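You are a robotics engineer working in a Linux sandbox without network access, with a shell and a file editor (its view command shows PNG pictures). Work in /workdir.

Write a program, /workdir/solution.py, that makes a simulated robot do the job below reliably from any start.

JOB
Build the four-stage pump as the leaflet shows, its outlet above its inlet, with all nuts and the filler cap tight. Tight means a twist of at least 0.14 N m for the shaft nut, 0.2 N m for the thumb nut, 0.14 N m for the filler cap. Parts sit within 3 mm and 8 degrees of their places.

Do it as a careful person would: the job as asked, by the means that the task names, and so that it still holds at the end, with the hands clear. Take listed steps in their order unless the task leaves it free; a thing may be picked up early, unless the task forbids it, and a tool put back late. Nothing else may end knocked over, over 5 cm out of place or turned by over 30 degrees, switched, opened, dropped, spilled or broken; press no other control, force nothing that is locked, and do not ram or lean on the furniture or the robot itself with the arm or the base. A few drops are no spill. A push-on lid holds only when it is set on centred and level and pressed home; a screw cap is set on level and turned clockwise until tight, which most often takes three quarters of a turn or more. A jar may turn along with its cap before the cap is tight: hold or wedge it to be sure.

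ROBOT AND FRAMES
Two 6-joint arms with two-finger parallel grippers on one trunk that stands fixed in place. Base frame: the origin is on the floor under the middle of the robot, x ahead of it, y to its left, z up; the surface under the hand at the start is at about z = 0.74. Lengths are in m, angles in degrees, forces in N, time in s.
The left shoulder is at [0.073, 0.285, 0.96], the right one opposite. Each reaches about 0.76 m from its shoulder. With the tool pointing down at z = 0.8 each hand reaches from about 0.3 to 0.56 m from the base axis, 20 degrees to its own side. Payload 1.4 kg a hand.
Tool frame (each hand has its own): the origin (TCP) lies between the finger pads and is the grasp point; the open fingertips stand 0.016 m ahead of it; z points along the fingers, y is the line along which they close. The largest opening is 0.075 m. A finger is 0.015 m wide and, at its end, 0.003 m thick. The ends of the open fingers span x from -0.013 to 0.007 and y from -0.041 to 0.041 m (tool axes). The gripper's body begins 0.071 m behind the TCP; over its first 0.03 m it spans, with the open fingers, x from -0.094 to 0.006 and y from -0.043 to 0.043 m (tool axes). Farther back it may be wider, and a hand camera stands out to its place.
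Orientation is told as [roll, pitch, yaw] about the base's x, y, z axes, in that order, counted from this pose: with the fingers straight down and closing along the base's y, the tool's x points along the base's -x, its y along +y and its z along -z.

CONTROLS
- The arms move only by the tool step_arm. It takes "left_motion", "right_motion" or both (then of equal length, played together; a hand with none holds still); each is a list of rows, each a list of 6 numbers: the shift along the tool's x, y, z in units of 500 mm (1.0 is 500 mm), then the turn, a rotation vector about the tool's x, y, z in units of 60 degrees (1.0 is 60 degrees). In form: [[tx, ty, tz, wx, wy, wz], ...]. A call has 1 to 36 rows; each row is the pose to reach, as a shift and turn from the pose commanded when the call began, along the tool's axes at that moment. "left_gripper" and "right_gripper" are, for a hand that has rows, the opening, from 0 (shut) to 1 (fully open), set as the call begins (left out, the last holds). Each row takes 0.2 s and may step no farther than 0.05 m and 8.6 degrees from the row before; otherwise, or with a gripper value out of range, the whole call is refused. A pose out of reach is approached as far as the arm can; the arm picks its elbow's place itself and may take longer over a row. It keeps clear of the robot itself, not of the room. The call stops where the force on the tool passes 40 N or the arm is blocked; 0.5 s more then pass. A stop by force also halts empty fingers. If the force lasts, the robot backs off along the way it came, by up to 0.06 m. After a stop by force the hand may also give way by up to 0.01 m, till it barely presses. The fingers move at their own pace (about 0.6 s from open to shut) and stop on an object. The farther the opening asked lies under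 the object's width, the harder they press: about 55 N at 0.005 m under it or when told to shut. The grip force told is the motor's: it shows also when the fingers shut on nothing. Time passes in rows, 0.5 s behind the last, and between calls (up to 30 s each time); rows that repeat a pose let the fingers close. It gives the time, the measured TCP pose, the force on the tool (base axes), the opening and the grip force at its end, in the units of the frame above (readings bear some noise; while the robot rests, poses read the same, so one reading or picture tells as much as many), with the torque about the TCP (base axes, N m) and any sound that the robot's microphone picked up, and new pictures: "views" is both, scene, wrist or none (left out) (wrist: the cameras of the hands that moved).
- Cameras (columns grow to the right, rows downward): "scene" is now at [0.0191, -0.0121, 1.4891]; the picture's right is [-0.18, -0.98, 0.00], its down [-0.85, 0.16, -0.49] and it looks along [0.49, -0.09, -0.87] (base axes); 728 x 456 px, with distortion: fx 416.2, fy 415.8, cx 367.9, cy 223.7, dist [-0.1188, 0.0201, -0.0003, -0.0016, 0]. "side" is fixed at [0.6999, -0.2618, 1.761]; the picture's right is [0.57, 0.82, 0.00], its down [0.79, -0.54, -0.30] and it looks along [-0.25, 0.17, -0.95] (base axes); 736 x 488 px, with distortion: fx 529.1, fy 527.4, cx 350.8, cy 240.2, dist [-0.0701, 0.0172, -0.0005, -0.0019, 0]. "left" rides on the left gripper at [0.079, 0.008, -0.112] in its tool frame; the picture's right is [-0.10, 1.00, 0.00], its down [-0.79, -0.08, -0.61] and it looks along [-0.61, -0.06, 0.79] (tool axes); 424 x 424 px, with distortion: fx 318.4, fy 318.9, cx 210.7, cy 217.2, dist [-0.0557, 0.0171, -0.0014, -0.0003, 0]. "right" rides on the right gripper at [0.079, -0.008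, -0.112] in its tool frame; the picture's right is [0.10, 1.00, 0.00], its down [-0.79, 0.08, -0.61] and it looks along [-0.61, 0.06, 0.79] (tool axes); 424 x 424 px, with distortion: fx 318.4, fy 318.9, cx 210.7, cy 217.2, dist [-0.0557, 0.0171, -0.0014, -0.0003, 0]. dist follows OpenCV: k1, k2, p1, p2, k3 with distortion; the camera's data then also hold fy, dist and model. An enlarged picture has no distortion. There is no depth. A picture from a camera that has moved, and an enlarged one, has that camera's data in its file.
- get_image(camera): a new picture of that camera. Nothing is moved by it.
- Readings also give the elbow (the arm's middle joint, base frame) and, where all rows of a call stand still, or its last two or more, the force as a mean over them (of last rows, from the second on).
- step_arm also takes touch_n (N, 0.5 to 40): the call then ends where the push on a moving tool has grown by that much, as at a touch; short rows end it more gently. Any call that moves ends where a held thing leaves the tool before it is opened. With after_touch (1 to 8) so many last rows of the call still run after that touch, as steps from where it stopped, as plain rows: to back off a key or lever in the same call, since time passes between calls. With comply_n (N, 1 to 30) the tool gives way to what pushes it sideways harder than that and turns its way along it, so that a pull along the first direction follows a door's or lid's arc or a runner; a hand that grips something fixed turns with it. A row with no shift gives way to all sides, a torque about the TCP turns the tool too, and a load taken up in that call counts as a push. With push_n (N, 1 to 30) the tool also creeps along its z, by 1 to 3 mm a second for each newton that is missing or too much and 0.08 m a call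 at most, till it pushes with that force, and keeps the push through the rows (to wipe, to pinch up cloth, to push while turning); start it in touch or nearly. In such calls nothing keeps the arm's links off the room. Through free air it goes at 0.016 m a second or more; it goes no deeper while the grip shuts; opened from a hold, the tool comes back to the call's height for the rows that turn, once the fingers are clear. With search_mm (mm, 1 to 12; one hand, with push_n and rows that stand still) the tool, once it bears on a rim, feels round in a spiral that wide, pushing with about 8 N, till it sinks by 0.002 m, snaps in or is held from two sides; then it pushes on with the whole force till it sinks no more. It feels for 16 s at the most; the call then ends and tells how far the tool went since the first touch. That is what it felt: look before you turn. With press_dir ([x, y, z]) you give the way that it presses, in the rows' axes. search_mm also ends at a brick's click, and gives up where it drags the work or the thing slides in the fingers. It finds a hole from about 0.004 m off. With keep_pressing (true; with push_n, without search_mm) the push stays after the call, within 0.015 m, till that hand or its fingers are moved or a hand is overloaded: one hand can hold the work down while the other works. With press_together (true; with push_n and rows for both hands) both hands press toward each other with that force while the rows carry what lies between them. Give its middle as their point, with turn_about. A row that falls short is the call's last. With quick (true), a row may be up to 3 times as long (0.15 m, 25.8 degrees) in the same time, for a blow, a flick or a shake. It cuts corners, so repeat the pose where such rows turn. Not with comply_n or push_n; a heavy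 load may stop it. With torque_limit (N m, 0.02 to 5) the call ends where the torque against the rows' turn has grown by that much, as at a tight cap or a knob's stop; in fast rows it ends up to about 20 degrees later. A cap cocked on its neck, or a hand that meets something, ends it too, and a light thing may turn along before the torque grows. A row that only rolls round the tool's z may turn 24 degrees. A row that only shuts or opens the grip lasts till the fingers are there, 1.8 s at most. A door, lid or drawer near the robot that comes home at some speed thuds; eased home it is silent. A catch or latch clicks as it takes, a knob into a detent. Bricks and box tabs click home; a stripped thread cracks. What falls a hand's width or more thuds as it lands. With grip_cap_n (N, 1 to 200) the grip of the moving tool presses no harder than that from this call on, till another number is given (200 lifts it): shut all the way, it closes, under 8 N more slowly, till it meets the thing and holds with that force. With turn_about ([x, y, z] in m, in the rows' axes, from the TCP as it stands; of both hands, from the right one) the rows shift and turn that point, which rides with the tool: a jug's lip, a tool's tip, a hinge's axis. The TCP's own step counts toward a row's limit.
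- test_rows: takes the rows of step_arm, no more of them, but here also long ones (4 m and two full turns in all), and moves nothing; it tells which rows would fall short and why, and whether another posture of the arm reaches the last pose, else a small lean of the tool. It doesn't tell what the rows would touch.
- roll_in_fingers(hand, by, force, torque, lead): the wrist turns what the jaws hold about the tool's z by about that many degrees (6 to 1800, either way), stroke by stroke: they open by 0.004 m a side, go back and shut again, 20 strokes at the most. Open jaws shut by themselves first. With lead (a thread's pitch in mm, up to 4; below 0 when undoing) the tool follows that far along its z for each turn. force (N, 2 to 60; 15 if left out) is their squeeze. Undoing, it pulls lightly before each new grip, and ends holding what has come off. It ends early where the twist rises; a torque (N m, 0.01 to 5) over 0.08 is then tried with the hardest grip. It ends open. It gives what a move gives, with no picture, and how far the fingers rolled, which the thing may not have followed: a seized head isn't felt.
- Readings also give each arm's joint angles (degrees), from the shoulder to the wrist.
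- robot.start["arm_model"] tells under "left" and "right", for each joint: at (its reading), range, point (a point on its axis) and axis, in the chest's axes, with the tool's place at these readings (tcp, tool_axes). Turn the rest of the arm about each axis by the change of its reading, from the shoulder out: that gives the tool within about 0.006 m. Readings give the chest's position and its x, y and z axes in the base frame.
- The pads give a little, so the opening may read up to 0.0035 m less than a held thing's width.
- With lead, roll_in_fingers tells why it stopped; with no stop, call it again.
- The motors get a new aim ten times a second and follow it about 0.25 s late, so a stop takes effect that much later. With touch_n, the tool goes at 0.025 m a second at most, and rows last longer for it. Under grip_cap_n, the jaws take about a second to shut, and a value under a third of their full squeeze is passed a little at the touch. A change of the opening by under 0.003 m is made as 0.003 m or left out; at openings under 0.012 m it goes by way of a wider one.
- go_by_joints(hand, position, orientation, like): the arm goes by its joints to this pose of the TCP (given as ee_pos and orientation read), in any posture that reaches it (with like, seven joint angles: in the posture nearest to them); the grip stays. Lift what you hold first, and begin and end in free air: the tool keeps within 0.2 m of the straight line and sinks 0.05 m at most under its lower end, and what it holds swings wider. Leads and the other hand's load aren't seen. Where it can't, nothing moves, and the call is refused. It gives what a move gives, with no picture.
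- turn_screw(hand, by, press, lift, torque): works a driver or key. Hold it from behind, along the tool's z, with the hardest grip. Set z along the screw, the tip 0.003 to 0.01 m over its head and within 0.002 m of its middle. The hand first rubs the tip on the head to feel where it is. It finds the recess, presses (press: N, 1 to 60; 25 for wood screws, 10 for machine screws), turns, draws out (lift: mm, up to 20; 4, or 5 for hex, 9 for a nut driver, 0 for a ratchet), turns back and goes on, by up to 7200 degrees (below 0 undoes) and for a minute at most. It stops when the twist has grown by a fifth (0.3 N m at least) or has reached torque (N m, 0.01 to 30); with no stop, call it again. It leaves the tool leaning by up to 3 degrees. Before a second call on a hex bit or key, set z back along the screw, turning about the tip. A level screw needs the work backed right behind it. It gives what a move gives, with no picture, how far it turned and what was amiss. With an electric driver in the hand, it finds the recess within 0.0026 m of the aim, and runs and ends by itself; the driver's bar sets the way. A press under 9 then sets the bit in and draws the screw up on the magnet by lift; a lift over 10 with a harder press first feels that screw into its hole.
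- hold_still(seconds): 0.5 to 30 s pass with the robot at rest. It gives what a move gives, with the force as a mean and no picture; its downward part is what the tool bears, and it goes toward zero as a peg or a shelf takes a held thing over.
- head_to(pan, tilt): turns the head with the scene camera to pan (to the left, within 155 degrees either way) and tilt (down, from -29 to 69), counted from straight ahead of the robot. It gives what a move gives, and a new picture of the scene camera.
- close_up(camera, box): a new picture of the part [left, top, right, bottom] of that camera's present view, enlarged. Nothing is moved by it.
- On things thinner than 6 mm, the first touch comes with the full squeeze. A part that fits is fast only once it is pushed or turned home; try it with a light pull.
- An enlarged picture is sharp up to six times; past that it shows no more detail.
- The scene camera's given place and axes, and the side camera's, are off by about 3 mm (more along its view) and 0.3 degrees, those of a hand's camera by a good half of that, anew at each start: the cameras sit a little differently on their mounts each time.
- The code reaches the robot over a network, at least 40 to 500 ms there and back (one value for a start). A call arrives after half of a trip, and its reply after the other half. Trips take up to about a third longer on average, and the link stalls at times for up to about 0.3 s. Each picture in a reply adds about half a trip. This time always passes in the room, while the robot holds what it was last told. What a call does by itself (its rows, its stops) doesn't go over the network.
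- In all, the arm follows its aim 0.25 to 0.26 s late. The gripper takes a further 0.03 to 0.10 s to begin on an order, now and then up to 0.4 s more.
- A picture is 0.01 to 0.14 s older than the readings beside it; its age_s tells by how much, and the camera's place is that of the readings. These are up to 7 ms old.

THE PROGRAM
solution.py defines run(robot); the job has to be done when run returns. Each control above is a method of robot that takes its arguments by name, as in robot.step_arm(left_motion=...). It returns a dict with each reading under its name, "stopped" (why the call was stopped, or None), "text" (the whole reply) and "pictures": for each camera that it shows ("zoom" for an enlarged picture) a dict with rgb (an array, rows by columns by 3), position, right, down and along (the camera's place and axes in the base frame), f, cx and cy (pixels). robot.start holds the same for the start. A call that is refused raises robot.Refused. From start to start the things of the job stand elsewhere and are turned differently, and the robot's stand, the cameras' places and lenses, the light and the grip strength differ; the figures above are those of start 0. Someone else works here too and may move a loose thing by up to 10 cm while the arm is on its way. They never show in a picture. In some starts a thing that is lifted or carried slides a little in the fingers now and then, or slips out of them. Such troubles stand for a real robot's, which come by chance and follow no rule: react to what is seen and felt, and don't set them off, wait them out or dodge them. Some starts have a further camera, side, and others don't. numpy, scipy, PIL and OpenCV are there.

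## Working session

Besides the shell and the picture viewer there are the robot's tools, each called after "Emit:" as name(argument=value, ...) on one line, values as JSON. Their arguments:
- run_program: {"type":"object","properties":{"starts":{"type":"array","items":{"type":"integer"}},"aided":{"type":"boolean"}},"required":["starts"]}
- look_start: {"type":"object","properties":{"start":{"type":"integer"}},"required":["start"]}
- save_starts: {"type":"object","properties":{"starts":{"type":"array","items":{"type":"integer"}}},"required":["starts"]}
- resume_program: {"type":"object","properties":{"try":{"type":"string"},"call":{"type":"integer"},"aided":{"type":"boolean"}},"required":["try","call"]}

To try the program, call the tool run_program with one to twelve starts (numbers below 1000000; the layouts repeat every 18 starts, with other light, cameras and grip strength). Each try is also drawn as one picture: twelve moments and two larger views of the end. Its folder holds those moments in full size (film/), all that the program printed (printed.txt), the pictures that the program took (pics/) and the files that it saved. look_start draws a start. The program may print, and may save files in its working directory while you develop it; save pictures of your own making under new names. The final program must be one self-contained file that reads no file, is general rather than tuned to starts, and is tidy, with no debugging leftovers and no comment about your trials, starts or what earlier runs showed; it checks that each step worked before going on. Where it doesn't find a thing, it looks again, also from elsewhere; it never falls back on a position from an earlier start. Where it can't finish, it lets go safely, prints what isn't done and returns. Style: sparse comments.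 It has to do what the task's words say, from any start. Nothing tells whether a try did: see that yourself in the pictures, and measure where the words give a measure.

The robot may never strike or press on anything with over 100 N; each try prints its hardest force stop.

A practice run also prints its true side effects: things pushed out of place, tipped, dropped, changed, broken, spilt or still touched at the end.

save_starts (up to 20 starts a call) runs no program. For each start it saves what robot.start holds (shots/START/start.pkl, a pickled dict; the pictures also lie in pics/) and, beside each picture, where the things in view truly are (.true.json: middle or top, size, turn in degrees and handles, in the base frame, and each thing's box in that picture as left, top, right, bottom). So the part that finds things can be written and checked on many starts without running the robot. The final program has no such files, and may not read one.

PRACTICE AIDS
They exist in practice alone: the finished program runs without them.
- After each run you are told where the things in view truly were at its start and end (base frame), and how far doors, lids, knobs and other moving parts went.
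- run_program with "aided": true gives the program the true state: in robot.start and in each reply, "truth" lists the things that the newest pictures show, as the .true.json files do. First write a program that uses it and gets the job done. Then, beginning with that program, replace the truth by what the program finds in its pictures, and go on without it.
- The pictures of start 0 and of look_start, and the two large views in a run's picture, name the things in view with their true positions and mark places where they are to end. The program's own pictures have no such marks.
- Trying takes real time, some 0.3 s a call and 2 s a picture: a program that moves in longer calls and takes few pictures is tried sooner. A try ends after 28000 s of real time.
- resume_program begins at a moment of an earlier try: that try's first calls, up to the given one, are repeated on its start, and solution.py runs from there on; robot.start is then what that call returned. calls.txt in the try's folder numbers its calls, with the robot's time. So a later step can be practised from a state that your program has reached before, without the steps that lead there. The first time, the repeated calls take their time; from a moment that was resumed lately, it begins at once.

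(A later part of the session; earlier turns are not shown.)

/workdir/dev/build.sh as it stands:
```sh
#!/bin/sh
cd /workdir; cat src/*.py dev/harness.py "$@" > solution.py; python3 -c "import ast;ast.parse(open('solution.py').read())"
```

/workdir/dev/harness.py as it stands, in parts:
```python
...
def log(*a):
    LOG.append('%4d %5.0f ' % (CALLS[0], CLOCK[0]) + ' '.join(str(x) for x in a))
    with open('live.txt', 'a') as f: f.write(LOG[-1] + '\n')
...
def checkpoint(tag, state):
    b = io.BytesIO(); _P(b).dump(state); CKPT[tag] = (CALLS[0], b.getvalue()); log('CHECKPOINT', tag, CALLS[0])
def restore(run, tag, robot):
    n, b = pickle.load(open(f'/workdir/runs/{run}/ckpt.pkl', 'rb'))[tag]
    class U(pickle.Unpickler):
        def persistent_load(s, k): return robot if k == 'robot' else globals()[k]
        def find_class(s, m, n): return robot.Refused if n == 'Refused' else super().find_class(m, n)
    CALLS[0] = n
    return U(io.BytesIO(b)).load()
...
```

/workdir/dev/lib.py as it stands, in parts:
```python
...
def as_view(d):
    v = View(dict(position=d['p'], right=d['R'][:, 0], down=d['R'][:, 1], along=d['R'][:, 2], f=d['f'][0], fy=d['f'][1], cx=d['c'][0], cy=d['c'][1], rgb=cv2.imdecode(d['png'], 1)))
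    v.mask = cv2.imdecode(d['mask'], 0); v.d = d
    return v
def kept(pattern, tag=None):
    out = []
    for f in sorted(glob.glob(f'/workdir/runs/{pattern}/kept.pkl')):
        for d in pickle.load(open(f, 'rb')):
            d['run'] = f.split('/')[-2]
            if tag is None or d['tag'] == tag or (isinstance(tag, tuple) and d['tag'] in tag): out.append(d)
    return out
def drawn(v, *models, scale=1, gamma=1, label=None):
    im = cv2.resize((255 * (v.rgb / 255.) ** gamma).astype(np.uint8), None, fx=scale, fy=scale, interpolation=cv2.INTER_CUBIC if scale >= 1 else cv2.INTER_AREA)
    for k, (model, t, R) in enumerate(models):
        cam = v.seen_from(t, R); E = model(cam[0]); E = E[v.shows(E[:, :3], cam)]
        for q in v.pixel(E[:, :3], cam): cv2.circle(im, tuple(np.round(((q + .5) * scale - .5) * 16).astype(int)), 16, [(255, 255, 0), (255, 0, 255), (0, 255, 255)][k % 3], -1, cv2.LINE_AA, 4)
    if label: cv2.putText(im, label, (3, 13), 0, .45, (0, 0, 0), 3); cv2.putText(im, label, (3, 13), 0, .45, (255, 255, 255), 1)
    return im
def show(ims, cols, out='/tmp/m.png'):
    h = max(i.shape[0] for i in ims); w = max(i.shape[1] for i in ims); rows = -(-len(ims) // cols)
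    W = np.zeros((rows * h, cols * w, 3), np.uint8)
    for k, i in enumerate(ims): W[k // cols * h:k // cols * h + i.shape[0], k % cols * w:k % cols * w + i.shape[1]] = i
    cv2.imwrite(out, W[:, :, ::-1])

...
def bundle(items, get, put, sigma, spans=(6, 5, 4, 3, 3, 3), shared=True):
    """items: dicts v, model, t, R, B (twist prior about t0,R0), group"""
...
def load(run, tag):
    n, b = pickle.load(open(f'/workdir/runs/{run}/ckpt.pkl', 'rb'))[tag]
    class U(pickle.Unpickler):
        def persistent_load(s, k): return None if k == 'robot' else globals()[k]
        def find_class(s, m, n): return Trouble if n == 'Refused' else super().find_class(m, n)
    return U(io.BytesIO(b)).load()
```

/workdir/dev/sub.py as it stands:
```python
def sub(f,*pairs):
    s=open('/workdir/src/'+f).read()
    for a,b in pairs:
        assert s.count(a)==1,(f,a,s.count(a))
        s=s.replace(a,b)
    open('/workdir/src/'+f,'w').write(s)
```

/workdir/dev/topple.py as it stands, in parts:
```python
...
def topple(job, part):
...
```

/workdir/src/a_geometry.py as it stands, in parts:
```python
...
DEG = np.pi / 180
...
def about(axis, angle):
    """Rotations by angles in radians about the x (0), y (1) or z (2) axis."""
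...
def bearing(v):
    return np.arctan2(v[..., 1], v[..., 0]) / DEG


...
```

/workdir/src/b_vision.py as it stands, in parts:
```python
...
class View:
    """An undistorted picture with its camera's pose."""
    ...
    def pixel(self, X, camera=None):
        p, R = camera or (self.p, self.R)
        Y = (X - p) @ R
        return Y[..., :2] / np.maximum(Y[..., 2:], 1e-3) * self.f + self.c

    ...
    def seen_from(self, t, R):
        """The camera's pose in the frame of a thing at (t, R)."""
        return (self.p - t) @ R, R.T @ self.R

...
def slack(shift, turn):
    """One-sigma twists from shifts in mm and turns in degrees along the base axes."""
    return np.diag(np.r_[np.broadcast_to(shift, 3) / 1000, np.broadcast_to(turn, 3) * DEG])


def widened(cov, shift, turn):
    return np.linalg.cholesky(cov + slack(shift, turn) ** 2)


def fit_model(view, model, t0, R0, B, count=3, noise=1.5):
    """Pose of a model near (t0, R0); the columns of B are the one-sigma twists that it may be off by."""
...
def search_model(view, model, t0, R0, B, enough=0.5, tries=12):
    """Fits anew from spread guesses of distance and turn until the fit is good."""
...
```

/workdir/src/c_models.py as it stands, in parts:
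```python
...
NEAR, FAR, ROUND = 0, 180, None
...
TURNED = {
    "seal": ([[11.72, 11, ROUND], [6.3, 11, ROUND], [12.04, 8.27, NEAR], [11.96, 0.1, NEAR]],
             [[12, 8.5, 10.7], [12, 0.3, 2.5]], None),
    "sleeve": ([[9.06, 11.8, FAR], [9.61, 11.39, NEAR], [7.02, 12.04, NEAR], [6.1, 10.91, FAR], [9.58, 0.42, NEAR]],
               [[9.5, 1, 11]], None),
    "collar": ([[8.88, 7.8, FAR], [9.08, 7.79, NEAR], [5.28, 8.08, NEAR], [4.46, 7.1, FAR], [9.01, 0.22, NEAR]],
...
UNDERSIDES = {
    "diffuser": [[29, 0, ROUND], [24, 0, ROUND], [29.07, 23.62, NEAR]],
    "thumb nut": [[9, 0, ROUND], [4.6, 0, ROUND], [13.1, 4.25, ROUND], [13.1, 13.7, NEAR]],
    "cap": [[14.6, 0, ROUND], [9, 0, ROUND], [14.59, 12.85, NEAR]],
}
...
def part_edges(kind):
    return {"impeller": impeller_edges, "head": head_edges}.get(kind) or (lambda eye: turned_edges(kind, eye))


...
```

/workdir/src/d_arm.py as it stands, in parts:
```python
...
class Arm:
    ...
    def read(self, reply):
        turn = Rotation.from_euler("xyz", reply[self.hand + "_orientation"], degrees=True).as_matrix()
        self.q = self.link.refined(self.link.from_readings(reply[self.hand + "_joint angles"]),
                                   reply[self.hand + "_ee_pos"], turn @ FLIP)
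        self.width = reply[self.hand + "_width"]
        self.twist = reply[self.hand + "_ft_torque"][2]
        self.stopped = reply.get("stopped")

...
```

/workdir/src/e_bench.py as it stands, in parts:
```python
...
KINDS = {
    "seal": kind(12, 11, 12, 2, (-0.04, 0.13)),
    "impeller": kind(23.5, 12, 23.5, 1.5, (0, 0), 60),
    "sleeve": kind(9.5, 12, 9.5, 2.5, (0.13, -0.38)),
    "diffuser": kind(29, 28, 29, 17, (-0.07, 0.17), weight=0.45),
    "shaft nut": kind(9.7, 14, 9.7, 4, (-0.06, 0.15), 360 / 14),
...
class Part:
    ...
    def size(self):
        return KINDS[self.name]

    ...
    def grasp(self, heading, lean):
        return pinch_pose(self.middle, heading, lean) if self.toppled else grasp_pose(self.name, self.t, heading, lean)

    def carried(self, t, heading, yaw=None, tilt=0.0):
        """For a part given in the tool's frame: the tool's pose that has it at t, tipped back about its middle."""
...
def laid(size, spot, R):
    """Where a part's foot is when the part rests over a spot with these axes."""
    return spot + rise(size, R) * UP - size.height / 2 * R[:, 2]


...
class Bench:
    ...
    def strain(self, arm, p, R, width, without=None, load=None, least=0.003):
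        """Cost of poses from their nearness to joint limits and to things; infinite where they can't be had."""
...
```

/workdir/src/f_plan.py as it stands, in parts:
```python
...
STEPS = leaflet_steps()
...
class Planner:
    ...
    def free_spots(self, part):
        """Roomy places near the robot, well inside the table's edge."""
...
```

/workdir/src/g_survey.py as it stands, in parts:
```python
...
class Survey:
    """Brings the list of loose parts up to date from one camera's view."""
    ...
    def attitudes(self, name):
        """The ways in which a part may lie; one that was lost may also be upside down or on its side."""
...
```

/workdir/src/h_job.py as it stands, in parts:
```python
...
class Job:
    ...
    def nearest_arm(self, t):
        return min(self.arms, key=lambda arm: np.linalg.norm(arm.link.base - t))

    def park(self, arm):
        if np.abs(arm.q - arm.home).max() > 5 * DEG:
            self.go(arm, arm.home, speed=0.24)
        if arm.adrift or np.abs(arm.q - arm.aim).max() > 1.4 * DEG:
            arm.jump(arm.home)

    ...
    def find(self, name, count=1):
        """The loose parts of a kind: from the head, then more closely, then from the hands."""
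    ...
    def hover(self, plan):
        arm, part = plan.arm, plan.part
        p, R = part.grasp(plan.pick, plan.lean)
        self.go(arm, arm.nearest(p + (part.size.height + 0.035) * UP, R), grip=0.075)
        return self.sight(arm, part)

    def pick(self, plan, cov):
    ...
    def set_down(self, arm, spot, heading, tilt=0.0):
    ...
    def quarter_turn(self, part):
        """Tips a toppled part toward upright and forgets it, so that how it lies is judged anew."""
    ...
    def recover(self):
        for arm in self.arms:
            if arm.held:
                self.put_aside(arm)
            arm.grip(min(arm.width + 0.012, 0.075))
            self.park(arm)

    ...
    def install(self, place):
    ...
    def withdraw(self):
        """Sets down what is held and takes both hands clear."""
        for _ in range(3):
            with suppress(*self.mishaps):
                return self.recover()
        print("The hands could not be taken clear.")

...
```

```bash
cd /workdir && sed -n '/CHECKPOINT ready/,$p' runs/052_start420/log.txt | grep -v " go \|identify" | cut -c1-170; cat > /tmp/t.py <<'E'
exec(open('/workdir/dev/lib.py').read())
K=kept('052_start420','under'); ims=[]
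for d in K:
    v=as_view(d); im=drawn(v,gamma=.6,label='%s %d'%(d['name'],d['call']))
    h,w=im.shape[:2]; im=im[:,w//2-h//2:w//2+h//2]; ims.append(cv2.resize(im,(270,270),interpolation=cv2.INTER_AREA))
show(ims,6)
E
python3 /tmp/t.py
```

```text
  52    60 CHECKPOINT ready 52
  56    65 sight diffuser 0.74 [-2.4   1.5   2.55] [0.08 0.38 0.05]
  56    65 toppling diffuser left [ 0. -0.  1.] 50 -12.315157485409287 -105.95308046053216 [0.36 0.12 0.74] -85.00000303564298 20.16525616816366
  59    68 sight diffuser 0.78 [-1.06  0.5  -0.36] [0.15 0.53 0.07]
  68    83 gripped diffuser width 55.9 [-1.33  2.4  -0.59]
  71    92 held diffuser 0.57 [ 0.02  0.07 -0.2 ] [ 0.04  0.63 -0.04]
  73    95 set down diffuser [ 3.62 13.41 31.3 ] -85.00000303564298
  74    96 eased [0.09 0.83 1.58]
  82   115 sight diffuser 0.62 [-1.84 -3.16  0.85] [ 84.2   51.07 -71.93]
  82   115 toppling diffuser left [-0.27 -0.96  0.  ] 50 254.4918013947069 -105.95308046053216 [0.36 0.12 0.74] -174.9999997906118 2.6747983335783534
  85   121 sight diffuser 0.56 [-0.24 -1.11  0.84] [ 84.48  51.17 -71.83]
  95   138 gripped diffuser width 56.2 [-0.89 -0.29 -1.52]
  98   144 held diffuser 0.51 [ 0.63 -0.06  0.67] [-0.28 -2.74 -0.25]
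 100   146 set down diffuser [ 1.01  2.06 31.94] -174.9999997906118
 101   148 eased [-1.22  0.55  1.06]
 107   159 CHECKPOINT diffuser 107
 110   162 sight cap 0.76 [-6.43 -1.14  6.64] [-0.72  0.16 -4.26]
 110   162 toppling cap right [0. 0. 1.] 50 7.468643887182546 -93.71702211703153 [ 0.52 -0.33  0.74] -85.00000754115314 22.331077884492103
 113   166 sight cap 0.77 [-0.35 -1.35  0.43] [-0.85  0.22 -4.76]
 117   172 gripped cap width 27.4 [0.91 0.29 0.21]
 120   179 held cap 0.69 [ 0.52  0.03 -0.43] [ 0.37  0.62 -0.25]
 123   184 set down cap [-0.26  6.54 15.76] -85.00000754115314
 124   185 eased [-1.81  0.86  0.71]
 134   205 sight cap 0.45 [ 1.05 -2.68 -0.56] [ 69.88  67.03 -73.07]
 134   205 toppling cap right [-0.06 -1.    0.  ] 50 266.8364894593555 -93.71702211703153 [ 0.52 -0.33  0.74] -174.9996949559113 5.688479734212521
 137   209 sight cap 0.45 [-0.64 -2.28  0.78] [ 71.5   67.64 -72.44]
 145   222 gripped cap width 27.4 [-0.28 -0.27  0.24]
 148   228 held cap 0.42 [0.14 0.15 0.48] [-1.01 -2.01  1.05]
 151   233 set down cap [ 0.63  0.42 16.36] -174.9996949559113
 152   234 eased [-0.56  1.02  0.71]
 160   249 CHECKPOINT cap 160
 163   253 sight thumb nut 0.79 [-5.36 -0.2   6.11] [-0.43  0.18  7.49]
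 163   253 toppling thumb nut right [0. 0. 1.] 50 17.534656212731402 101.08222819554094 [ 0.52 -0.21  0.74] -85.00000305856327 25.10437534086255
 166   256 sight thumb nut 0.79 [-0.26 -1.2   0.44] [-0.56  0.31  7.32]
 175   269 gripped thumb nut width 24.7 [0.21 0.29 0.08]
 178   276 held thumb nut 0.66 [ 0.28 -0.01 -0.21] [ 0.32  0.48 -0.41]
 181   281 set down thumb nut [ 1.33 -6.48 14.25] -85.00000305856327
 182   282 eased [ 0.03 -0.12  0.55]
 192   303 sight thumb nut 0.53 [-5.71  4.16 -1.37] [-73.61  72.3   83.48]
 192   303 toppling thumb nut right [-0.19  0.98 -0.  ] 50 100.67927899336654 101.08222819554094 [ 0.52 -0.21  0.74] -175.00002807278838 8.937019567669669
 195   307 sight thumb nut 0.50 [-0.49 -0.78  0.06] [-72.64  72.09  84.19]
 204   322 gripped thumb nut width 24.2 [-1.79  0.39  0.14]
 207   328 held thumb nut 0.48 [-2.13  0.2   1.09] [-0.16  1.25 -0.74]
 209   332 set down thumb nut [ 0.3   0.58 17.64] -175.00002807278838
 210   333 eased [-1.1   1.66  1.85]
 218   348 CHECKPOINT thumb nut 218
```

View /tmp/m.png

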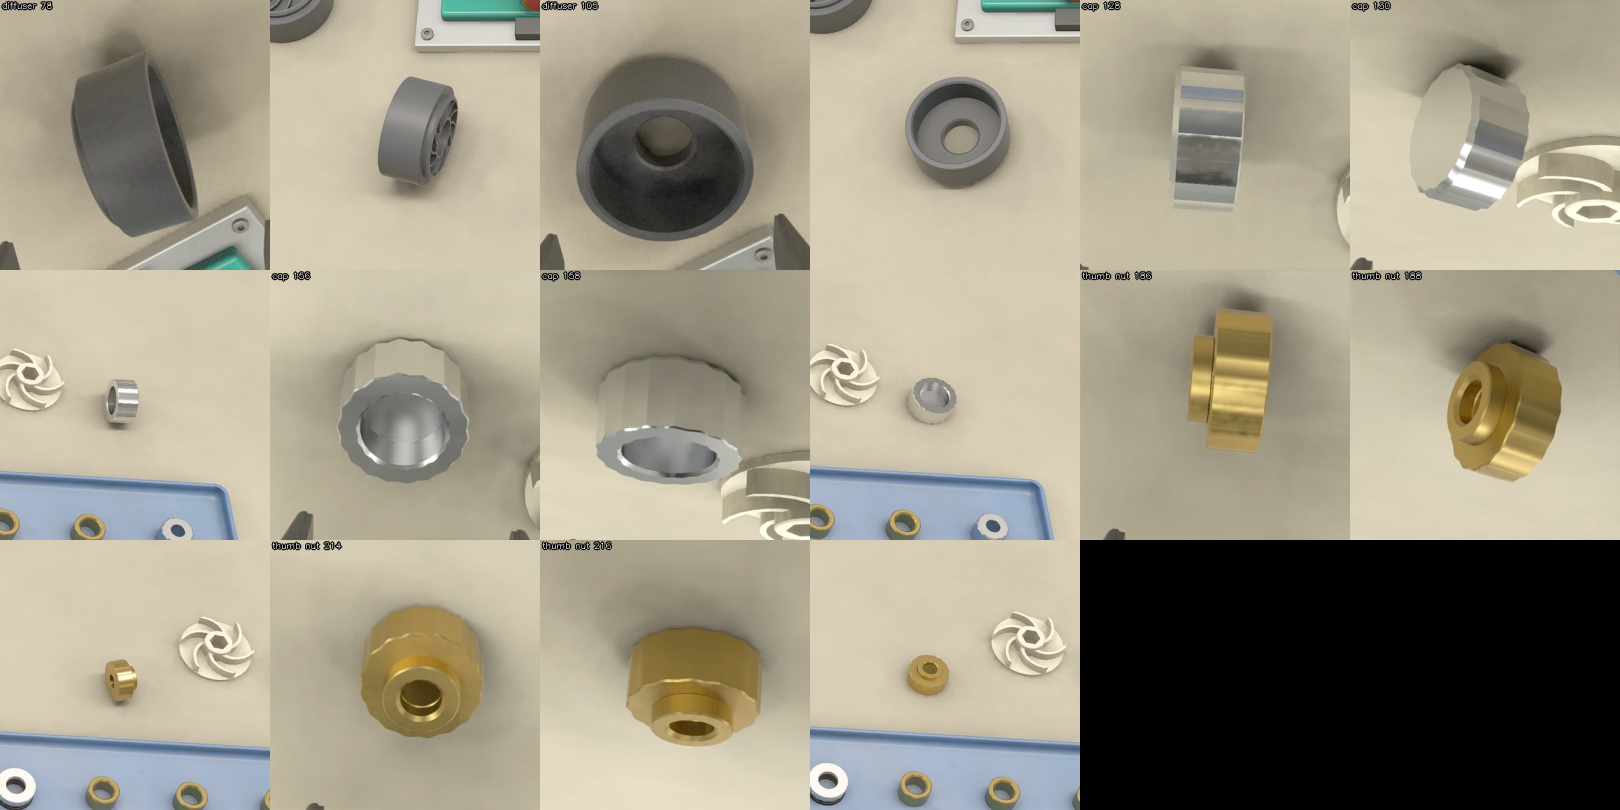

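```bash
cd /workdir && cat > /tmp/t.py <<'E'
exec(open('/workdir/dev/lib.py').read())
UNDERSIDES.update({
 "diffuser": [[28.8, 0, ROUND], [24.7, 0, ROUND], [29.07, 23.62, NEAR],[10.4,18,FAR]],
 "thumb nut": [[8.2, 0, ROUND], [4.6, 0, ROUND], [13.1, 4.25, ROUND], [13.1, 13.7, NEAR]],
 "cap": [[14.6, 0, ROUND], [10, 0, ROUND], [14.59, 12.85, NEAR]]})
K=kept('052_start420',('under','sight','held')); ims=[]
for name in UNDERSIDES:
    items=[]
    for d in K:
        if d['name']!=name: continue
        v=as_view(d)
        if v.seen_from(d['t'],d['Rt'])[0][2]>-0.03: continue
        B=slack(3,2); size=KINDS[name]
        f=max((search_model(v,part_edges(name),d['t'],d['Rt']@about(2,y*DEG),B,.6,4) for y in np.arange(0,size.period%360 or 1,4)),key=by_score)
        print(name,d['tag'],d['call'],'%.2f'%f.score,(f.t-d['t'])*1e3)
        items.append(dict(v=v,model=part_edges(name),t=f.t,R=f.R,B=slack(3,1.5),d=d))
    rims=UNDERSIDES[name]; slots=[(r,k) for r in rims for k in (0,1)]
    def put(x):
        for (o,k),val in zip(slots,x): o[k]=round(float(val),6)
    sig=np.array([.05 if (r[0]>13 and k==0) else .25 for r,k in slots]); sig[2]=.6; sig[0]=.6 if name=='thumb nut' else .1
    if name=='diffuser': sig[-1]=3
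    x,s=bundle(items,lambda:np.array([o[k] for o,k in slots],float),put,sig,spans=(8,6,5,4,3,3))
    print(name,x.round(2),s.round(2))
    for it in items:
        f=fit_model(it['v'],it['model'],it['t'],it['R'],slack(1,1)); print('  %.2f'%f.score,end='')
        im=drawn(it['v'],(it['model'],f.t,f.R),gamma=.6); u=it['v'].pixel(f.t+f.R[:,2]*size.height/2); r=int(size.radius*1.4*it['v'].f[0]/np.linalg.norm(it['v'].p-f.t))
        ims.append(cv2.resize(cv2.getRectSubPix(im,(2*r,2*r),tuple(map(float,u))),(320,320)))
    print()
show(ims,5)
E
python3 /tmp/t.py | grep -v span
```

```text
diffuser sight 82 0.66 [-0.1522 -0.6286  0.403 ]
diffuser sight 85 0.57 [0.2335 0.6104 0.3055]
diffuser held 98 0.59 [-0.0634 -0.1818  0.5005]
diffuser under 105 0.55 [-2.9088 -0.9198  1.1854]
diffuser under 107 0.66 [ 1.4151 -3.0343 -3.3454]
diffuser [28.94 -0.22 24.94  0.49 29.06 23.38 10.54 17.98] [0.04 0.16 0.04 0.16 0.04 0.19 0.12 0.31]
  0.73  0.66  0.70  0.67  0.73
thumb nut under 188 0.51 [-3.1685  3.5994 -1.451 ]
thumb nut sight 192 0.69 [-0.1266  0.4445 -0.1933]
thumb nut sight 195 0.57 [-0.0151  0.0371  0.0148]
thumb nut held 207 0.69 [-0.0622 -0.1323 -1.6891]
thumb nut under 214 0.56 [-1.234   2.1324 -0.272 ]
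thumb nut under 216 0.53 [-1.5674  3.3694 -0.1146]
thumb nut under 218 0.58 [ 3.1485  4.9374 -4.6492]
thumb nut [ 8.19  0.01  4.53  0.28 13.14  4.08 13.12 13.6 ] [0.02 0.13 0.02 0.13 0.03 0.13 0.03 0.13]
  0.58  0.75  0.69  0.64  0.67  0.56  0.64
cap under 132 0.65 [ 2.4288  1.5912 -0.358 ]
cap sight 134 0.57 [-0.0494  0.0504  0.1549]
cap sight 137 0.49 [ 0.1475 -0.5545 -0.3501]
cap held 148 0.56 [ 0.0598  0.0065 -0.3492]
cap under 156 0.53 [-0.1725 -0.7802 -0.6597]
cap under 158 0.52 [-0.8535 -1.3504  0.3713]
cap under 160 0.55 [ 2.4058  1.9909 -0.1404]
cap [14.5   0.19 10.19 -0.1  14.57 12.74] [0.03 0.15 0.03 0.15 0.04 0.15]
  0.65  0.69  0.67  0.52  0.60  0.72  0.62
```

View /tmp/m.png

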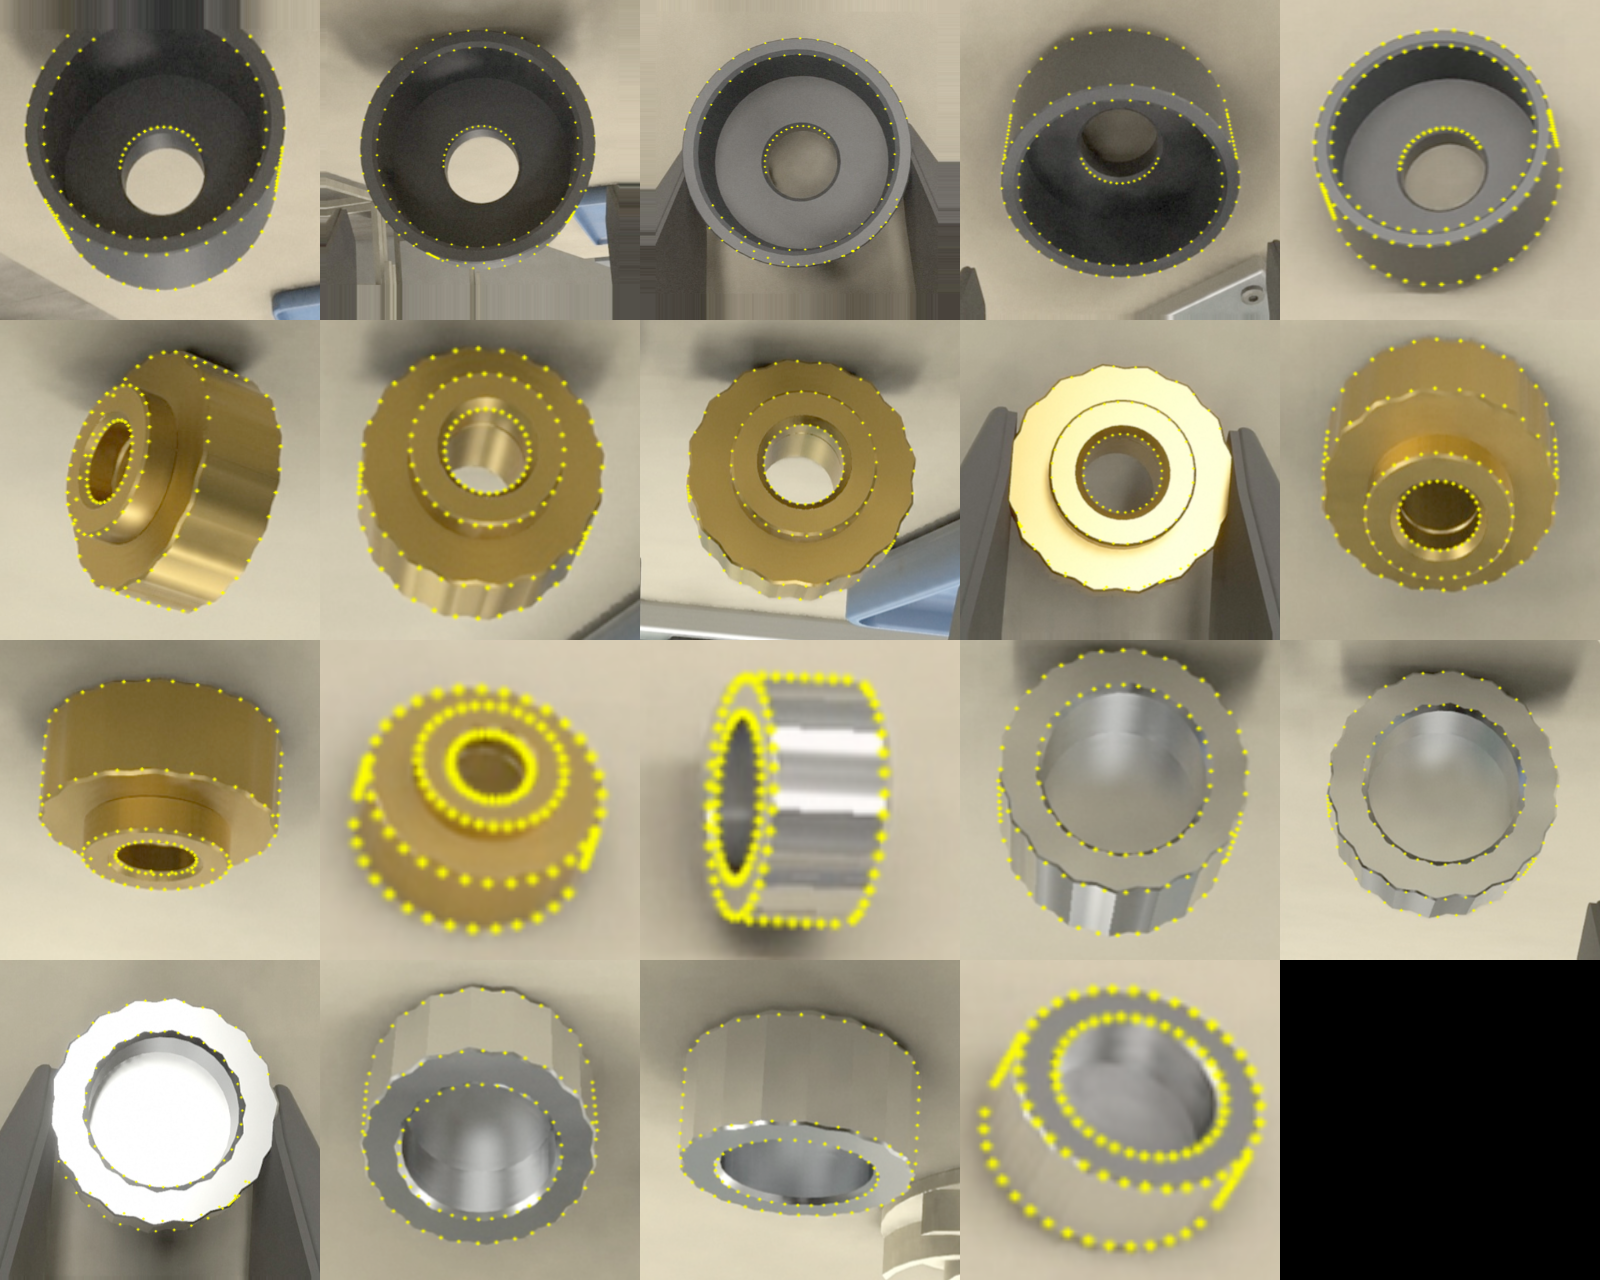

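```bash
cd /workdir && python3 - <<'E'
exec(open('/workdir/dev/sub.py').read())
sub('c_models.py',
('[[29, 0, ROUND], [24, 0, ROUND], [29.07, 23.62, NEAR]]','[[28.94, 0, ROUND], [24.94, 0.6, ROUND], [29.06, 23.6, NEAR]]'),
('[[9, 0, ROUND], [4.6, 0, ROUND], [13.1, 4.25, ROUND], [13.1, 13.7, NEAR]]','[[8.19, 0, ROUND], [4.53, 0.28, ROUND], [13.14, 4.08, ROUND], [13.12, 13.6, NEAR]]'),
('[[14.6, 0, ROUND], [9, 0, ROUND], [14.59, 12.85, NEAR]]','[[14.5, 0.19, ROUND], [10.19, 0, ROUND], [14.57, 12.74, NEAR]]'))
E
cat > /tmp/t.py <<'E'
exec(open('/workdir/dev/lib.py').read())
K=kept(sys.argv[1],('under','identify'))
S=SimpleNamespace(bench=SimpleNamespace(lost=set(KINDS)))
for d in K:
    v=as_view(d)
    if v.p[2]<1.3 or d['name'] not in TURNED: continue
    name=d['name']; size=KINDS[name]; part=Part(name,d['t'],d['Rt'])
    if d['tag']=='identify' and name not in UNDERSIDES and len(sys.argv)<3: continue
    t=part.middle*[1,1,0]+[0.002,-0.002,d['t'][2] if d['tag']=='identify' else .74]
    shift=3+150*size.radius*.8+500*size.radius*.2
    D=slack(.3,.1); B=widened(D@D.T,[shift,shift,.3],[.1,.1,5]); t0=time.time()
    best={}
    for R in Survey.attitudes(S,name):
        f=fit_model(v,part_edges(name),laid(size,t,R),R,B,2); c=int(round(R[2,2]))
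        if c==0 and abs(part.R[2,2])<.5 and R[:,2]@part.R[:,2]<0: c='rev'
        best[c]=max(best.get(c,-1),f.score)
    print(d['run'][-6:],d['call'],'%-10s'%name,'true %2d'%round(part.R[2,2]),{k:round(float(x),2) for k,x in best.items()},'%.1fs'%(time.time()-t0))
E
python3 /tmp/t.py 052_start420 all
```

```text
art420 7 diffuser   true  1 {1: 0.64, 0: 0.4, -1: 0.48} 0.5s
art420 8 diffuser   true  1 {1: 0.67, 0: 0.36, -1: 0.53} 0.5s
art420 9 diffuser   true  1 {1: 0.66, 0: 0.44, -1: 0.48} 0.5s
art420 10 diffuser   true  1 {1: 0.67, 0: 0.39, -1: 0.48} 0.6s
art420 15 thumb nut  true  1 {1: 0.73, 0: 0.39, -1: 0.33} 0.6s
art420 16 thumb nut  true  1 {1: 0.74, 0: 0.34, -1: 0.34} 0.6s
art420 17 cap        true  1 {1: 0.73, 0: 0.31, -1: 0.44} 0.5s
art420 18 seal       true  1 {1: 0.66, 0: 0.38} 0.5s
art420 19 sleeve     true  1 {1: 0.79, 0: 0.38} 0.5s
art420 20 collar     true  1 {1: 0.83, 0: 0.37} 0.5s
art420 21 sleeve     true  1 {1: 0.79, 0: 0.38} 0.5s
art420 22 sleeve     true  1 {1: 0.78, 0: 0.34} 0.5s
art420 23 collar     true  1 {1: 0.85, 0: 0.38} 0.4s
art420 24 shaft nut  true  1 {1: 0.78, 0: 0.45} 0.5s
art420 80 diffuser   true  0 {1: 0.16, 'rev': 0.52, 0: 0.66, -1: 0.16} 0.5s
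art420 107 diffuser   true -1 {1: 0.4, 0: 0.35, -1: 0.56} 0.5s
art420 132 cap        true  0 {1: 0.24, 'rev': 0.52, 0: 0.59, -1: 0.27} 0.5s
art420 160 cap        true -1 {1: 0.45, 0: 0.36, -1: 0.57} 0.5s
art420 190 thumb nut  true  0 {1: 0.28, 'rev': 0.42, 0: 0.68, -1: 0.31} 0.5s
art420 218 thumb nut  true -1 {1: 0.51, 0: 0.38, -1: 0.58} 0.5s
```

```bash
cd /workdir && cat > /tmp/t2.py <<'E'
exec(open('/workdir/dev/lib.py').read())
import os
S=SimpleNamespace(bench=SimpleNamespace(lost=set(KINDS)))
V=[(as_view(d),Part('diffuser',d['t'],d['Rt']).middle,round(d['Rt'][2,2])) for d in kept('052_start420',('under','identify')) if d['name']=='diffuser' and d['p'][2]>1.3]
for n in (312,327):
    p='/workdir/runs/050_start356/pics/%d_zoom.json'%n; d=json.load(open(p)); d['rgb']=cv2.imread(p[:-4]+'png')[:,:,::-1]; V.append((View(d),np.array([.43,.22,.754]),-1))
base=[[28.94, 0, ROUND], [24.94, 0.6, ROUND], [29.06, 23.6, NEAR]]
size=KINDS['diffuser']; ims=[]
for extra in ([],[[10.5,18,FAR]],[[10.5,18,NEAR],[10.4,28,FAR]],[[10.5,18,ROUND]],[[10.5,18,ROUND],[10.4,28,FAR]]):
  UNDERSIDES['diffuser']=base+extra; print(extra)
  for v,m,true in V:
    t=m*[1,1,0]+[0.002,-0.002,.74]; shift=3+150*size.radius*.8+500*size.radius*.2
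    D=slack(.3,.1); B=widened(D@D.T,[shift,shift,.3],[.1,.1,5]); best={}
    for R in Survey.attitudes(S,'diffuser'):
        f=fit_model(v,part_edges('diffuser'),laid(size,t,R),R,B,2); c=int(round(R[2,2]))
        best[c]=max(best.get(c,-1),f.score)
        if c==-1 and true==-1 and len(extra)==2 and extra[0][2]==NEAR: ims.append(drawn(v,(part_edges('diffuser'),f.t,f.R),gamma=.6,scale=.75))
    print('   true %2d'%true,{k:round(float(x),2) for k,x in best.items()})
show(ims,3)
E
python3 /tmp/t2.py
```

```text
[]
   true  1 {1: 0.64, 0: 0.41, -1: 0.48}
   true  1 {1: 0.66, 0: 0.36, -1: 0.53}
   true  1 {1: 0.65, 0: 0.44, -1: 0.48}
   true  1 {1: 0.67, 0: 0.39, -1: 0.47}
   true  0 {1: 0.16, 0: 0.66, -1: 0.16}
   true -1 {1: 0.4, 0: 0.35, -1: 0.56}
   true -1 {1: -1.0, 0: -1.0, -1: -1.0}
   true -1 {1: -1.0, 0: -1.0, -1: -1.0}
[[10.5, 18, 180]]
   true  1 {1: 0.64, 0: 0.41, -1: 0.48}
   true  1 {1: 0.66, 0: 0.36, -1: 0.5}
   true  1 {1: 0.65, 0: 0.44, -1: 0.44}
   true  1 {1: 0.67, 0: 0.39, -1: 0.44}
   true  0 {1: 0.16, 0: 0.66, -1: 0.15}
   true -1 {1: 0.4, 0: 0.35, -1: 0.55}
   true -1 {1: -1.0, 0: -1.0, -1: -1.0}
   true -1 {1: -1.0, 0: -1.0, -1: -1.0}
[[10.5, 18, 0], [10.4, 28, 180]]
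   true  1 {1: 0.64, 0: 0.41, -1: 0.44}
   true  1 {1: 0.66, 0: 0.36, -1: 0.44}
   true  1 {1: 0.65, 0: 0.44, -1: 0.43}
   true  1 {1: 0.67, 0: 0.39, -1: 0.44}
   true  0 {1: 0.16, 0: 0.66, -1: 0.18}
   true -1 {1: 0.4, 0: 0.35, -1: 0.55}
   true -1 {1: -1.0, 0: -1.0, -1: -1.0}
   true -1 {1: -1.0, 0: -1.0, -1: -1.0}
[[10.5, 18, None]]
   true  1 {1: 0.64, 0: 0.41, -1: 0.45}
   true  1 {1: 0.66, 0: 0.36, -1: 0.45}
   true  1 {1: 0.65, 0: 0.44, -1: 0.42}
   true  1 {1: 0.67, 0: 0.39, -1: 0.44}
   true  0 {1: 0.16, 0: 0.66, -1: 0.17}
   true -1 {1: 0.4, 0: 0.35, -1: 0.52}
   true -1 {1: -1.0, 0: -1.0, -1: -1.0}
   true -1 {1: -1.0, 0: -1.0, -1: -1.0}
[[10.5, 18, None], [10.4, 28, 180]]
   true  1 {1: 0.64, 0: 0.41, -1: 0.43}
   true  1 {1: 0.66, 0: 0.36, -1: 0.42}
   true  1 {1: 0.65, 0: 0.44, -1: 0.4}
   true  1 {1: 0.67, 0: 0.39, -1: 0.42}
   true  0 {1: 0.16, 0: 0.66, -1: 0.17}
   true -1 {1: 0.4, 0: 0.35, -1: 0.56}
   true -1 {1: -1.0, 0: -1.0, -1: -1.0}
   true -1 {1: -1.0, 0: -1.0, -1: -1.0}
```

View /tmp/m.png

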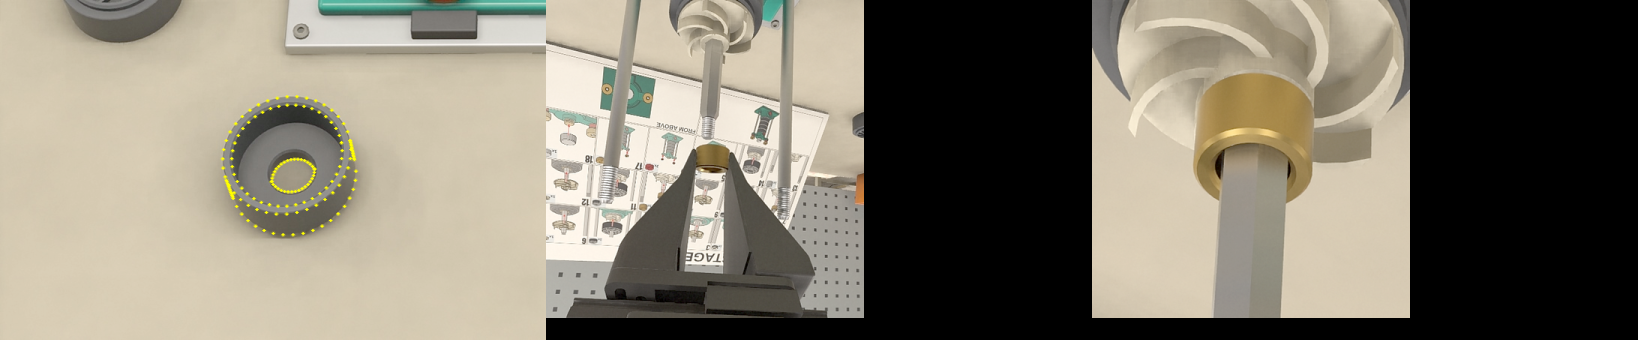

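```bash
cd /workdir && python3 - <<'E'
exec(open('/workdir/dev/sub.py').read())
sub('c_models.py',
('[24.94, 0.6, ROUND], [29.06, 23.6, NEAR]]','[24.94, 0.6, ROUND], [29.06, 23.6, NEAR], [10.5, 18, NEAR], [10.4, 28, FAR]]'))
E
cat > /tmp/m.py <<'E'
def main(robot):
    job = restore('050_start356', 't6.0', robot); job.bench.lost = {'diffuser'}
    job.recover()
    for place in STEPS[6:13]:
        checkpoint(job.done, job); job.install(place); job.done += 1
    job.withdraw()
E
dev/build.sh /tmp/m.py
```

```text
(no output)
```

Emit:
resume_program(try="050_start356", call=306)

```text
start 356: the program ran to its end; ended at 1325 s after 574 calls; force stops 0; side effects: none; picture: runs/053_start356/film.png
truly, at the start (base frame, m): shaft seal middle [0.437, -0.165, 0.749], turned -84.0 degrees; impeller middle [0.404, -0.063, 0.746], turned 7.0 degrees; shaft sleeve middle [0.442, -0.218, 0.75], turned -84.0 degrees; diffuser middle [0.409, 0.282, 0.754], turned -31.0 degrees; impeller middle [0.743, -0.341, 0.746], turned 42.0 degrees; shaft sleeve middle [0.448, -0.27, 0.75], turned -84.0 degrees; diffuser middle [0.6, 0.28, 0.754], turned 115.0 degrees; impeller middle [0.567, -0.273, 0.746], turned 52.0 degrees; shaft sleeve middle [0.453, -0.323, 0.75], turned -84.0 degrees; diffuser middle [0.537, 0.175, 0.754], turned 7.0 degrees; impeller middle [0.723, -0.232, 0.746], turned -19.0 degrees; diffuser middle [0.731, 0.32, 0.754], turned 1.0 degrees; outlet head middle [0.376, 0.136, 0.76], turned -45.0 degrees; rod collar middle [0.382, -0.171, 0.748], turned -84.0 degrees; rod collar middle [0.387, -0.223, 0.748], turned -84.0 degrees; shaft nut middle [0.458, -0.376, 0.751], turned -84.0 degrees
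truly, at the end (base frame, m): shaft seal middle [0.54, 0.0, 0.791], turned -106.0 degrees; impeller middle [0.539, 0.0, 0.803], turned -34.0 degrees; shaft sleeve middle [0.539, 0.0, 0.863], turned -105.0 degrees; diffuser middle [0.54, 0.001, 0.878], turned 80.0 degrees; impeller middle [0.54, 0.0, 0.875], turned 18.0 degrees; shaft sleeve middle [0.539, 0.0, 0.839], turned -107.0 degrees; diffuser middle [0.539, 0.0, 0.83], turned 114.0 degrees; impeller middle [0.54, 0.0, 0.827], turned 22.0 degrees; shaft sleeve middle [0.54, 0.0, 0.815], turned -66.0 degrees; diffuser middle [0.539, 0.0, 0.806], turned 22.0 degrees; impeller middle [0.54, 0.0, 0.851], turned -42.0 degrees; diffuser middle [0.539, 0.001, 0.854], turned 1.0 degrees; outlet head middle [0.376, 0.136, 0.76], turned -45.0 degrees; rod collar middle [0.382, -0.171, 0.748], turned -84.0 degrees; rod collar middle [0.388, -0.223, 0.748], turned -84.0 degrees; shaft nut middle [0.54, 0.0, 0.888], turned -127.0 degrees

calls 880 clock 1325 real 1047 cpu 25
```

```bash
cd /workdir; grep -n "identify.*diffuser\|righting\|TROUBLE\|CHECKPOINT\|set down\|>>" runs/053_start356/log.txt | grep -v "torque\|twist" | cut -c1-190 | head -40; sed -n '/CHECKPOINT 12/,$p' runs/053_start356/log.txt | cut -c1-150 | head -60
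```

```text
2: 310   403 CHECKPOINT 6 310
3: 312   403 identify [0.43 0.22] 40 diffuser 0.66 [ 0.  0. -1.]
32: 346   449 CHECKPOINT 7 346
58: 393   515 CHECKPOINT 8 393
78: 424   559 CHECKPOINT 9 424
105: 454   600 CHECKPOINT 10 454
133: 499   665 CHECKPOINT 11 499
233: 785  1182 CHECKPOINT 12 785
239: 791  1192 righting left [-0. -0. -1.] 50 -58.142832262139024 44.98090140753622 [0.36 0.3  0.74] 94.99999999682888 19.990220258980422
245: 807  1218 set down diffuser [ 9.36  9.37 29.48] 94.99999999682888
248: 813  1225 identify [0.36 0.32] 36 diffuser 0.61 [-0.71 -0.71 -0.  ]
251: 815  1229 righting left [-0.71 -0.71  0.  ] 50 45.095226238632364 44.98090140753622 [0.36 0.3  0.74] 4.999998286588436 1.7790931886524992
257: 833  1260 set down diffuser [0.53 0.8  1.45] 4.999998286588436
260: 839  1267 identify [0.36 0.3 ] 38 diffuser 0.76 [ 0. -0.  1.]
 785  1182 CHECKPOINT 12 785
 785  1182 go right spare 1.9 4.545715107550988
 788  1187 identify [0.86 0.53] 10 None 0.42 None
 789  1187 identify [0.74 0.24] 7 None 0.42 None
 789  1187 go left spare 20.2 45.158934249511134
 791  1192 sight diffuser 0.63 [-0.51 -1.95 -0.71] [   0.02 -179.91    0.08]
 791  1192 righting left [-0. -0. -1.] 50 -58.142832262139024 44.98090140753622 [0.36 0.3  0.74] 94.99999999682888 19.990220258980422
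 792  1194 go left spare 2.0 5.7855271091369485
 794  1196 sight diffuser 0.53 [-0.1   0.17 -0.03] [   0.22 -179.54   -0.8 ]
 801  1206 gripped diffuser width 56.6 [ 0.17 -0.16  0.71]
 802  1208 go left spare 2.0 15.47145700454712
 804  1214 held diffuser 0.43 [-0.16 -0.05 -0.55] [-0.54  0.37 -0.6 ]
 807  1218 set down diffuser [ 9.36  9.37 29.48] 94.99999999682888
 808  1219 eased [-0.17  0.78  0.7 ]
 810  1222 go left spare 2.0 6.668308219840894
 813  1225 identify [0.36 0.32] 36 diffuser 0.61 [-0.71 -0.71 -0.  ]
 813  1225 go left spare 5.1 30.12844587766207
 815  1229 sight diffuser 0.72 [ 2.38  2.61 -0.68] [ 100.49   41.17 -100.67]
 815  1229 righting left [-0.71 -0.71  0.  ] 50 45.095226238632364 44.98090140753622 [0.36 0.3  0.74] 4.999998286588436 1.7790931886524992
 816  1230 go left spare -0.1 4.840124799838433
 818  1236 sight diffuser 0.71 [-0.72  1.03 -0.12] [ 100.66   41.26 -100.53]
 827  1249 gripped diffuser width 56.0 [ 0.09  0.78 -0.42]
 828  1251 go left spare 0.2 13.692139148712158
 830  1256 held diffuser 0.67 [-0.3  -0.09  0.73] [ 0.37  0.07 -1.14]
 833  1260 set down diffuser [0.53 0.8  1.45] 4.999998286588436
 834  1262 eased [-0.84  0.12  0.34]
 836  1264 go left spare 2.0 21.52728143238104
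 839  1267 identify [0.36 0.3 ] 38 diffuser 0.76 [ 0. -0.  1.]
 840  1267 identify [0.86 0.52] 11 None 0.42 None
 841  1267 identify [0.74 0.24] 7 None 0.42 None
 841  1267 go right spare 3.5 28.518440603247054
 843  1277 sight diffuser 0.82 [-1.71  2.41  7.99] [0.35 0.23 0.16]
 843  1277 plan diffuser right {'cost': 3.837, 'lean': 57.5, 'pick': 65.154, 'place': 0.154, 'lowest': 0.125}
 844  1278 go right spare 2.0 9.882682404449353
 846  1280 sight diffuser 0.79 [-1.15  0.42 -0.18] [0.24 0.27 0.1 ]
 849  1285 gripped diffuser width 55.9 [ 0.31 -0.34  1.05]
 850  1287 go right spare 1.9 11.427741929888725
 852  1291 held diffuser 0.74 [ 0.21  0.29 -0.66] [-0.1  -1.42  0.15]
 853  1291 pump 0.69 [ 0.88 -3.21  1.42] [-0.03  0.17 -0.06]
 853  1291 tilt 0.0
 860  1301 held diffuser 0.75 [ 0.02 -0.01 -0.12] [-0.03 -0.05  0.04]
 861  1301 pump 0.71 [ 0.18 -2.25  1.63] [-0.02  0.09 -0.03]
 861  1301 tilt 0.0
 863  1303 held diffuser 0.75 [ 0.03 -0.01 -0.06] [ 0.    0.03 -0.  ]
 864  1303 pump 0.71 [-0.28 -0.83  1.72] [0.04 0.01 0.  ]
 864  1303 tilt 0.0
 867  1307 lower 154.0 [ 1.53 -0.72  0.76]
 868  1309 lower 147.0 [-0.57  0.24  0.8 ]
 869  1310 lower 145.0 [0.07 0.15 1.63]
 870  1311 lower 139.0 [-0.92 -0.21  2.19]
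 871  1312 lower 135.0 [ 0.99 -0.98  2.22]
 872  1314 lower 131.0 [-0.44  0.08  2.43]
 873  1315 lower 123.0 [ 0.84 -0.25  2.7 ]
 874  1316 go right spare 2.0 5.637363926370939
 876  1319 pump 0.65 [ 0.75 -1.45  0.3 ] [ 0.02  0.11 -0.1 ]
 877  1319 on post diffuser 0.72 [ -0.24   0.62 125.75] [-0.16  0.34  0.05]
 879  1322 go right spare 3.3 28.34217663013018
```

```bash
cd /workdir && cat >> dev/topple.py <<'E'
def relocate(job, part, want, far):
    """Lays a part that is on its side with its top pointing 'want' degrees from straight away."""
    arm = job.nearest_arm(part.t); axis = part.R[:, 2]
    here = bearing(axis) + np.array([0, 180]); cost = job.bench.strain(arm, *part.grasp(here, 25), part.size.opening, part)
    j = cost.argmin(); plan = SimpleNamespace(arm=arm, part=part, lean=25, pick=here[j])
    job.pick(plan, job.hover(plan))
    spots = sorted(job.planner.free_spots(arm.held), key=lambda s: abs(np.linalg.norm((s - arm.link.base)[:2]) - far))
    for spot in spots:
        heading = bearing(spot - arm.link.base) + want - 180 * j; tilt = 90 if j else -90
        p, R = arm.held.carried(spot, heading, tilt=tilt)
        if np.isfinite(job.bench.strain(arm, p[None], R[None], part.size.opening)[0]): break
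    job.set_down(arm, spot, heading, tilt); job.park(arm); return job.bench.loose[-1]
def right_all(job, name):
    job.bench.lost.add(name); job.bench.loose = [p for p in job.bench.loose if not (p.toppled and p.name == name)]
    for _ in range(6):
        parts = [p for p in job.find(name) if p.toppled]
        if not parts: break
        job.quarter_turn(parts[0])
    log('RIGHTED', name, len(job.bench.parts(name)), [p.toppled for p in job.bench.parts(name)])
E
cat > /tmp/m.py <<'E'
def main(robot):
    job = restore('052_start420', 'thumb nut', robot)
    def attempt(f, *a):
        try: return f(*a)
        except job.mishaps as e:
            log('TROUBLE', traceback.format_exc()); job.recover()
    for name in ('cap', 'thumb nut'):
        attempt(right_all, job, name); checkpoint(name, job)
    for name, want, far in (('cap', 10, .46), ('sleeve', None, 0)):
        def mess():
            part = topple(job, min(job.find(name), key=lambda p: p.t[0]))
            if want is not None: relocate(job, part, want, far)
        attempt(mess); attempt(right_all, job, name); checkpoint(name + '2', job)
E
dev/build.sh dev/topple.py /tmp/m.py
```

```text
(no output)
```

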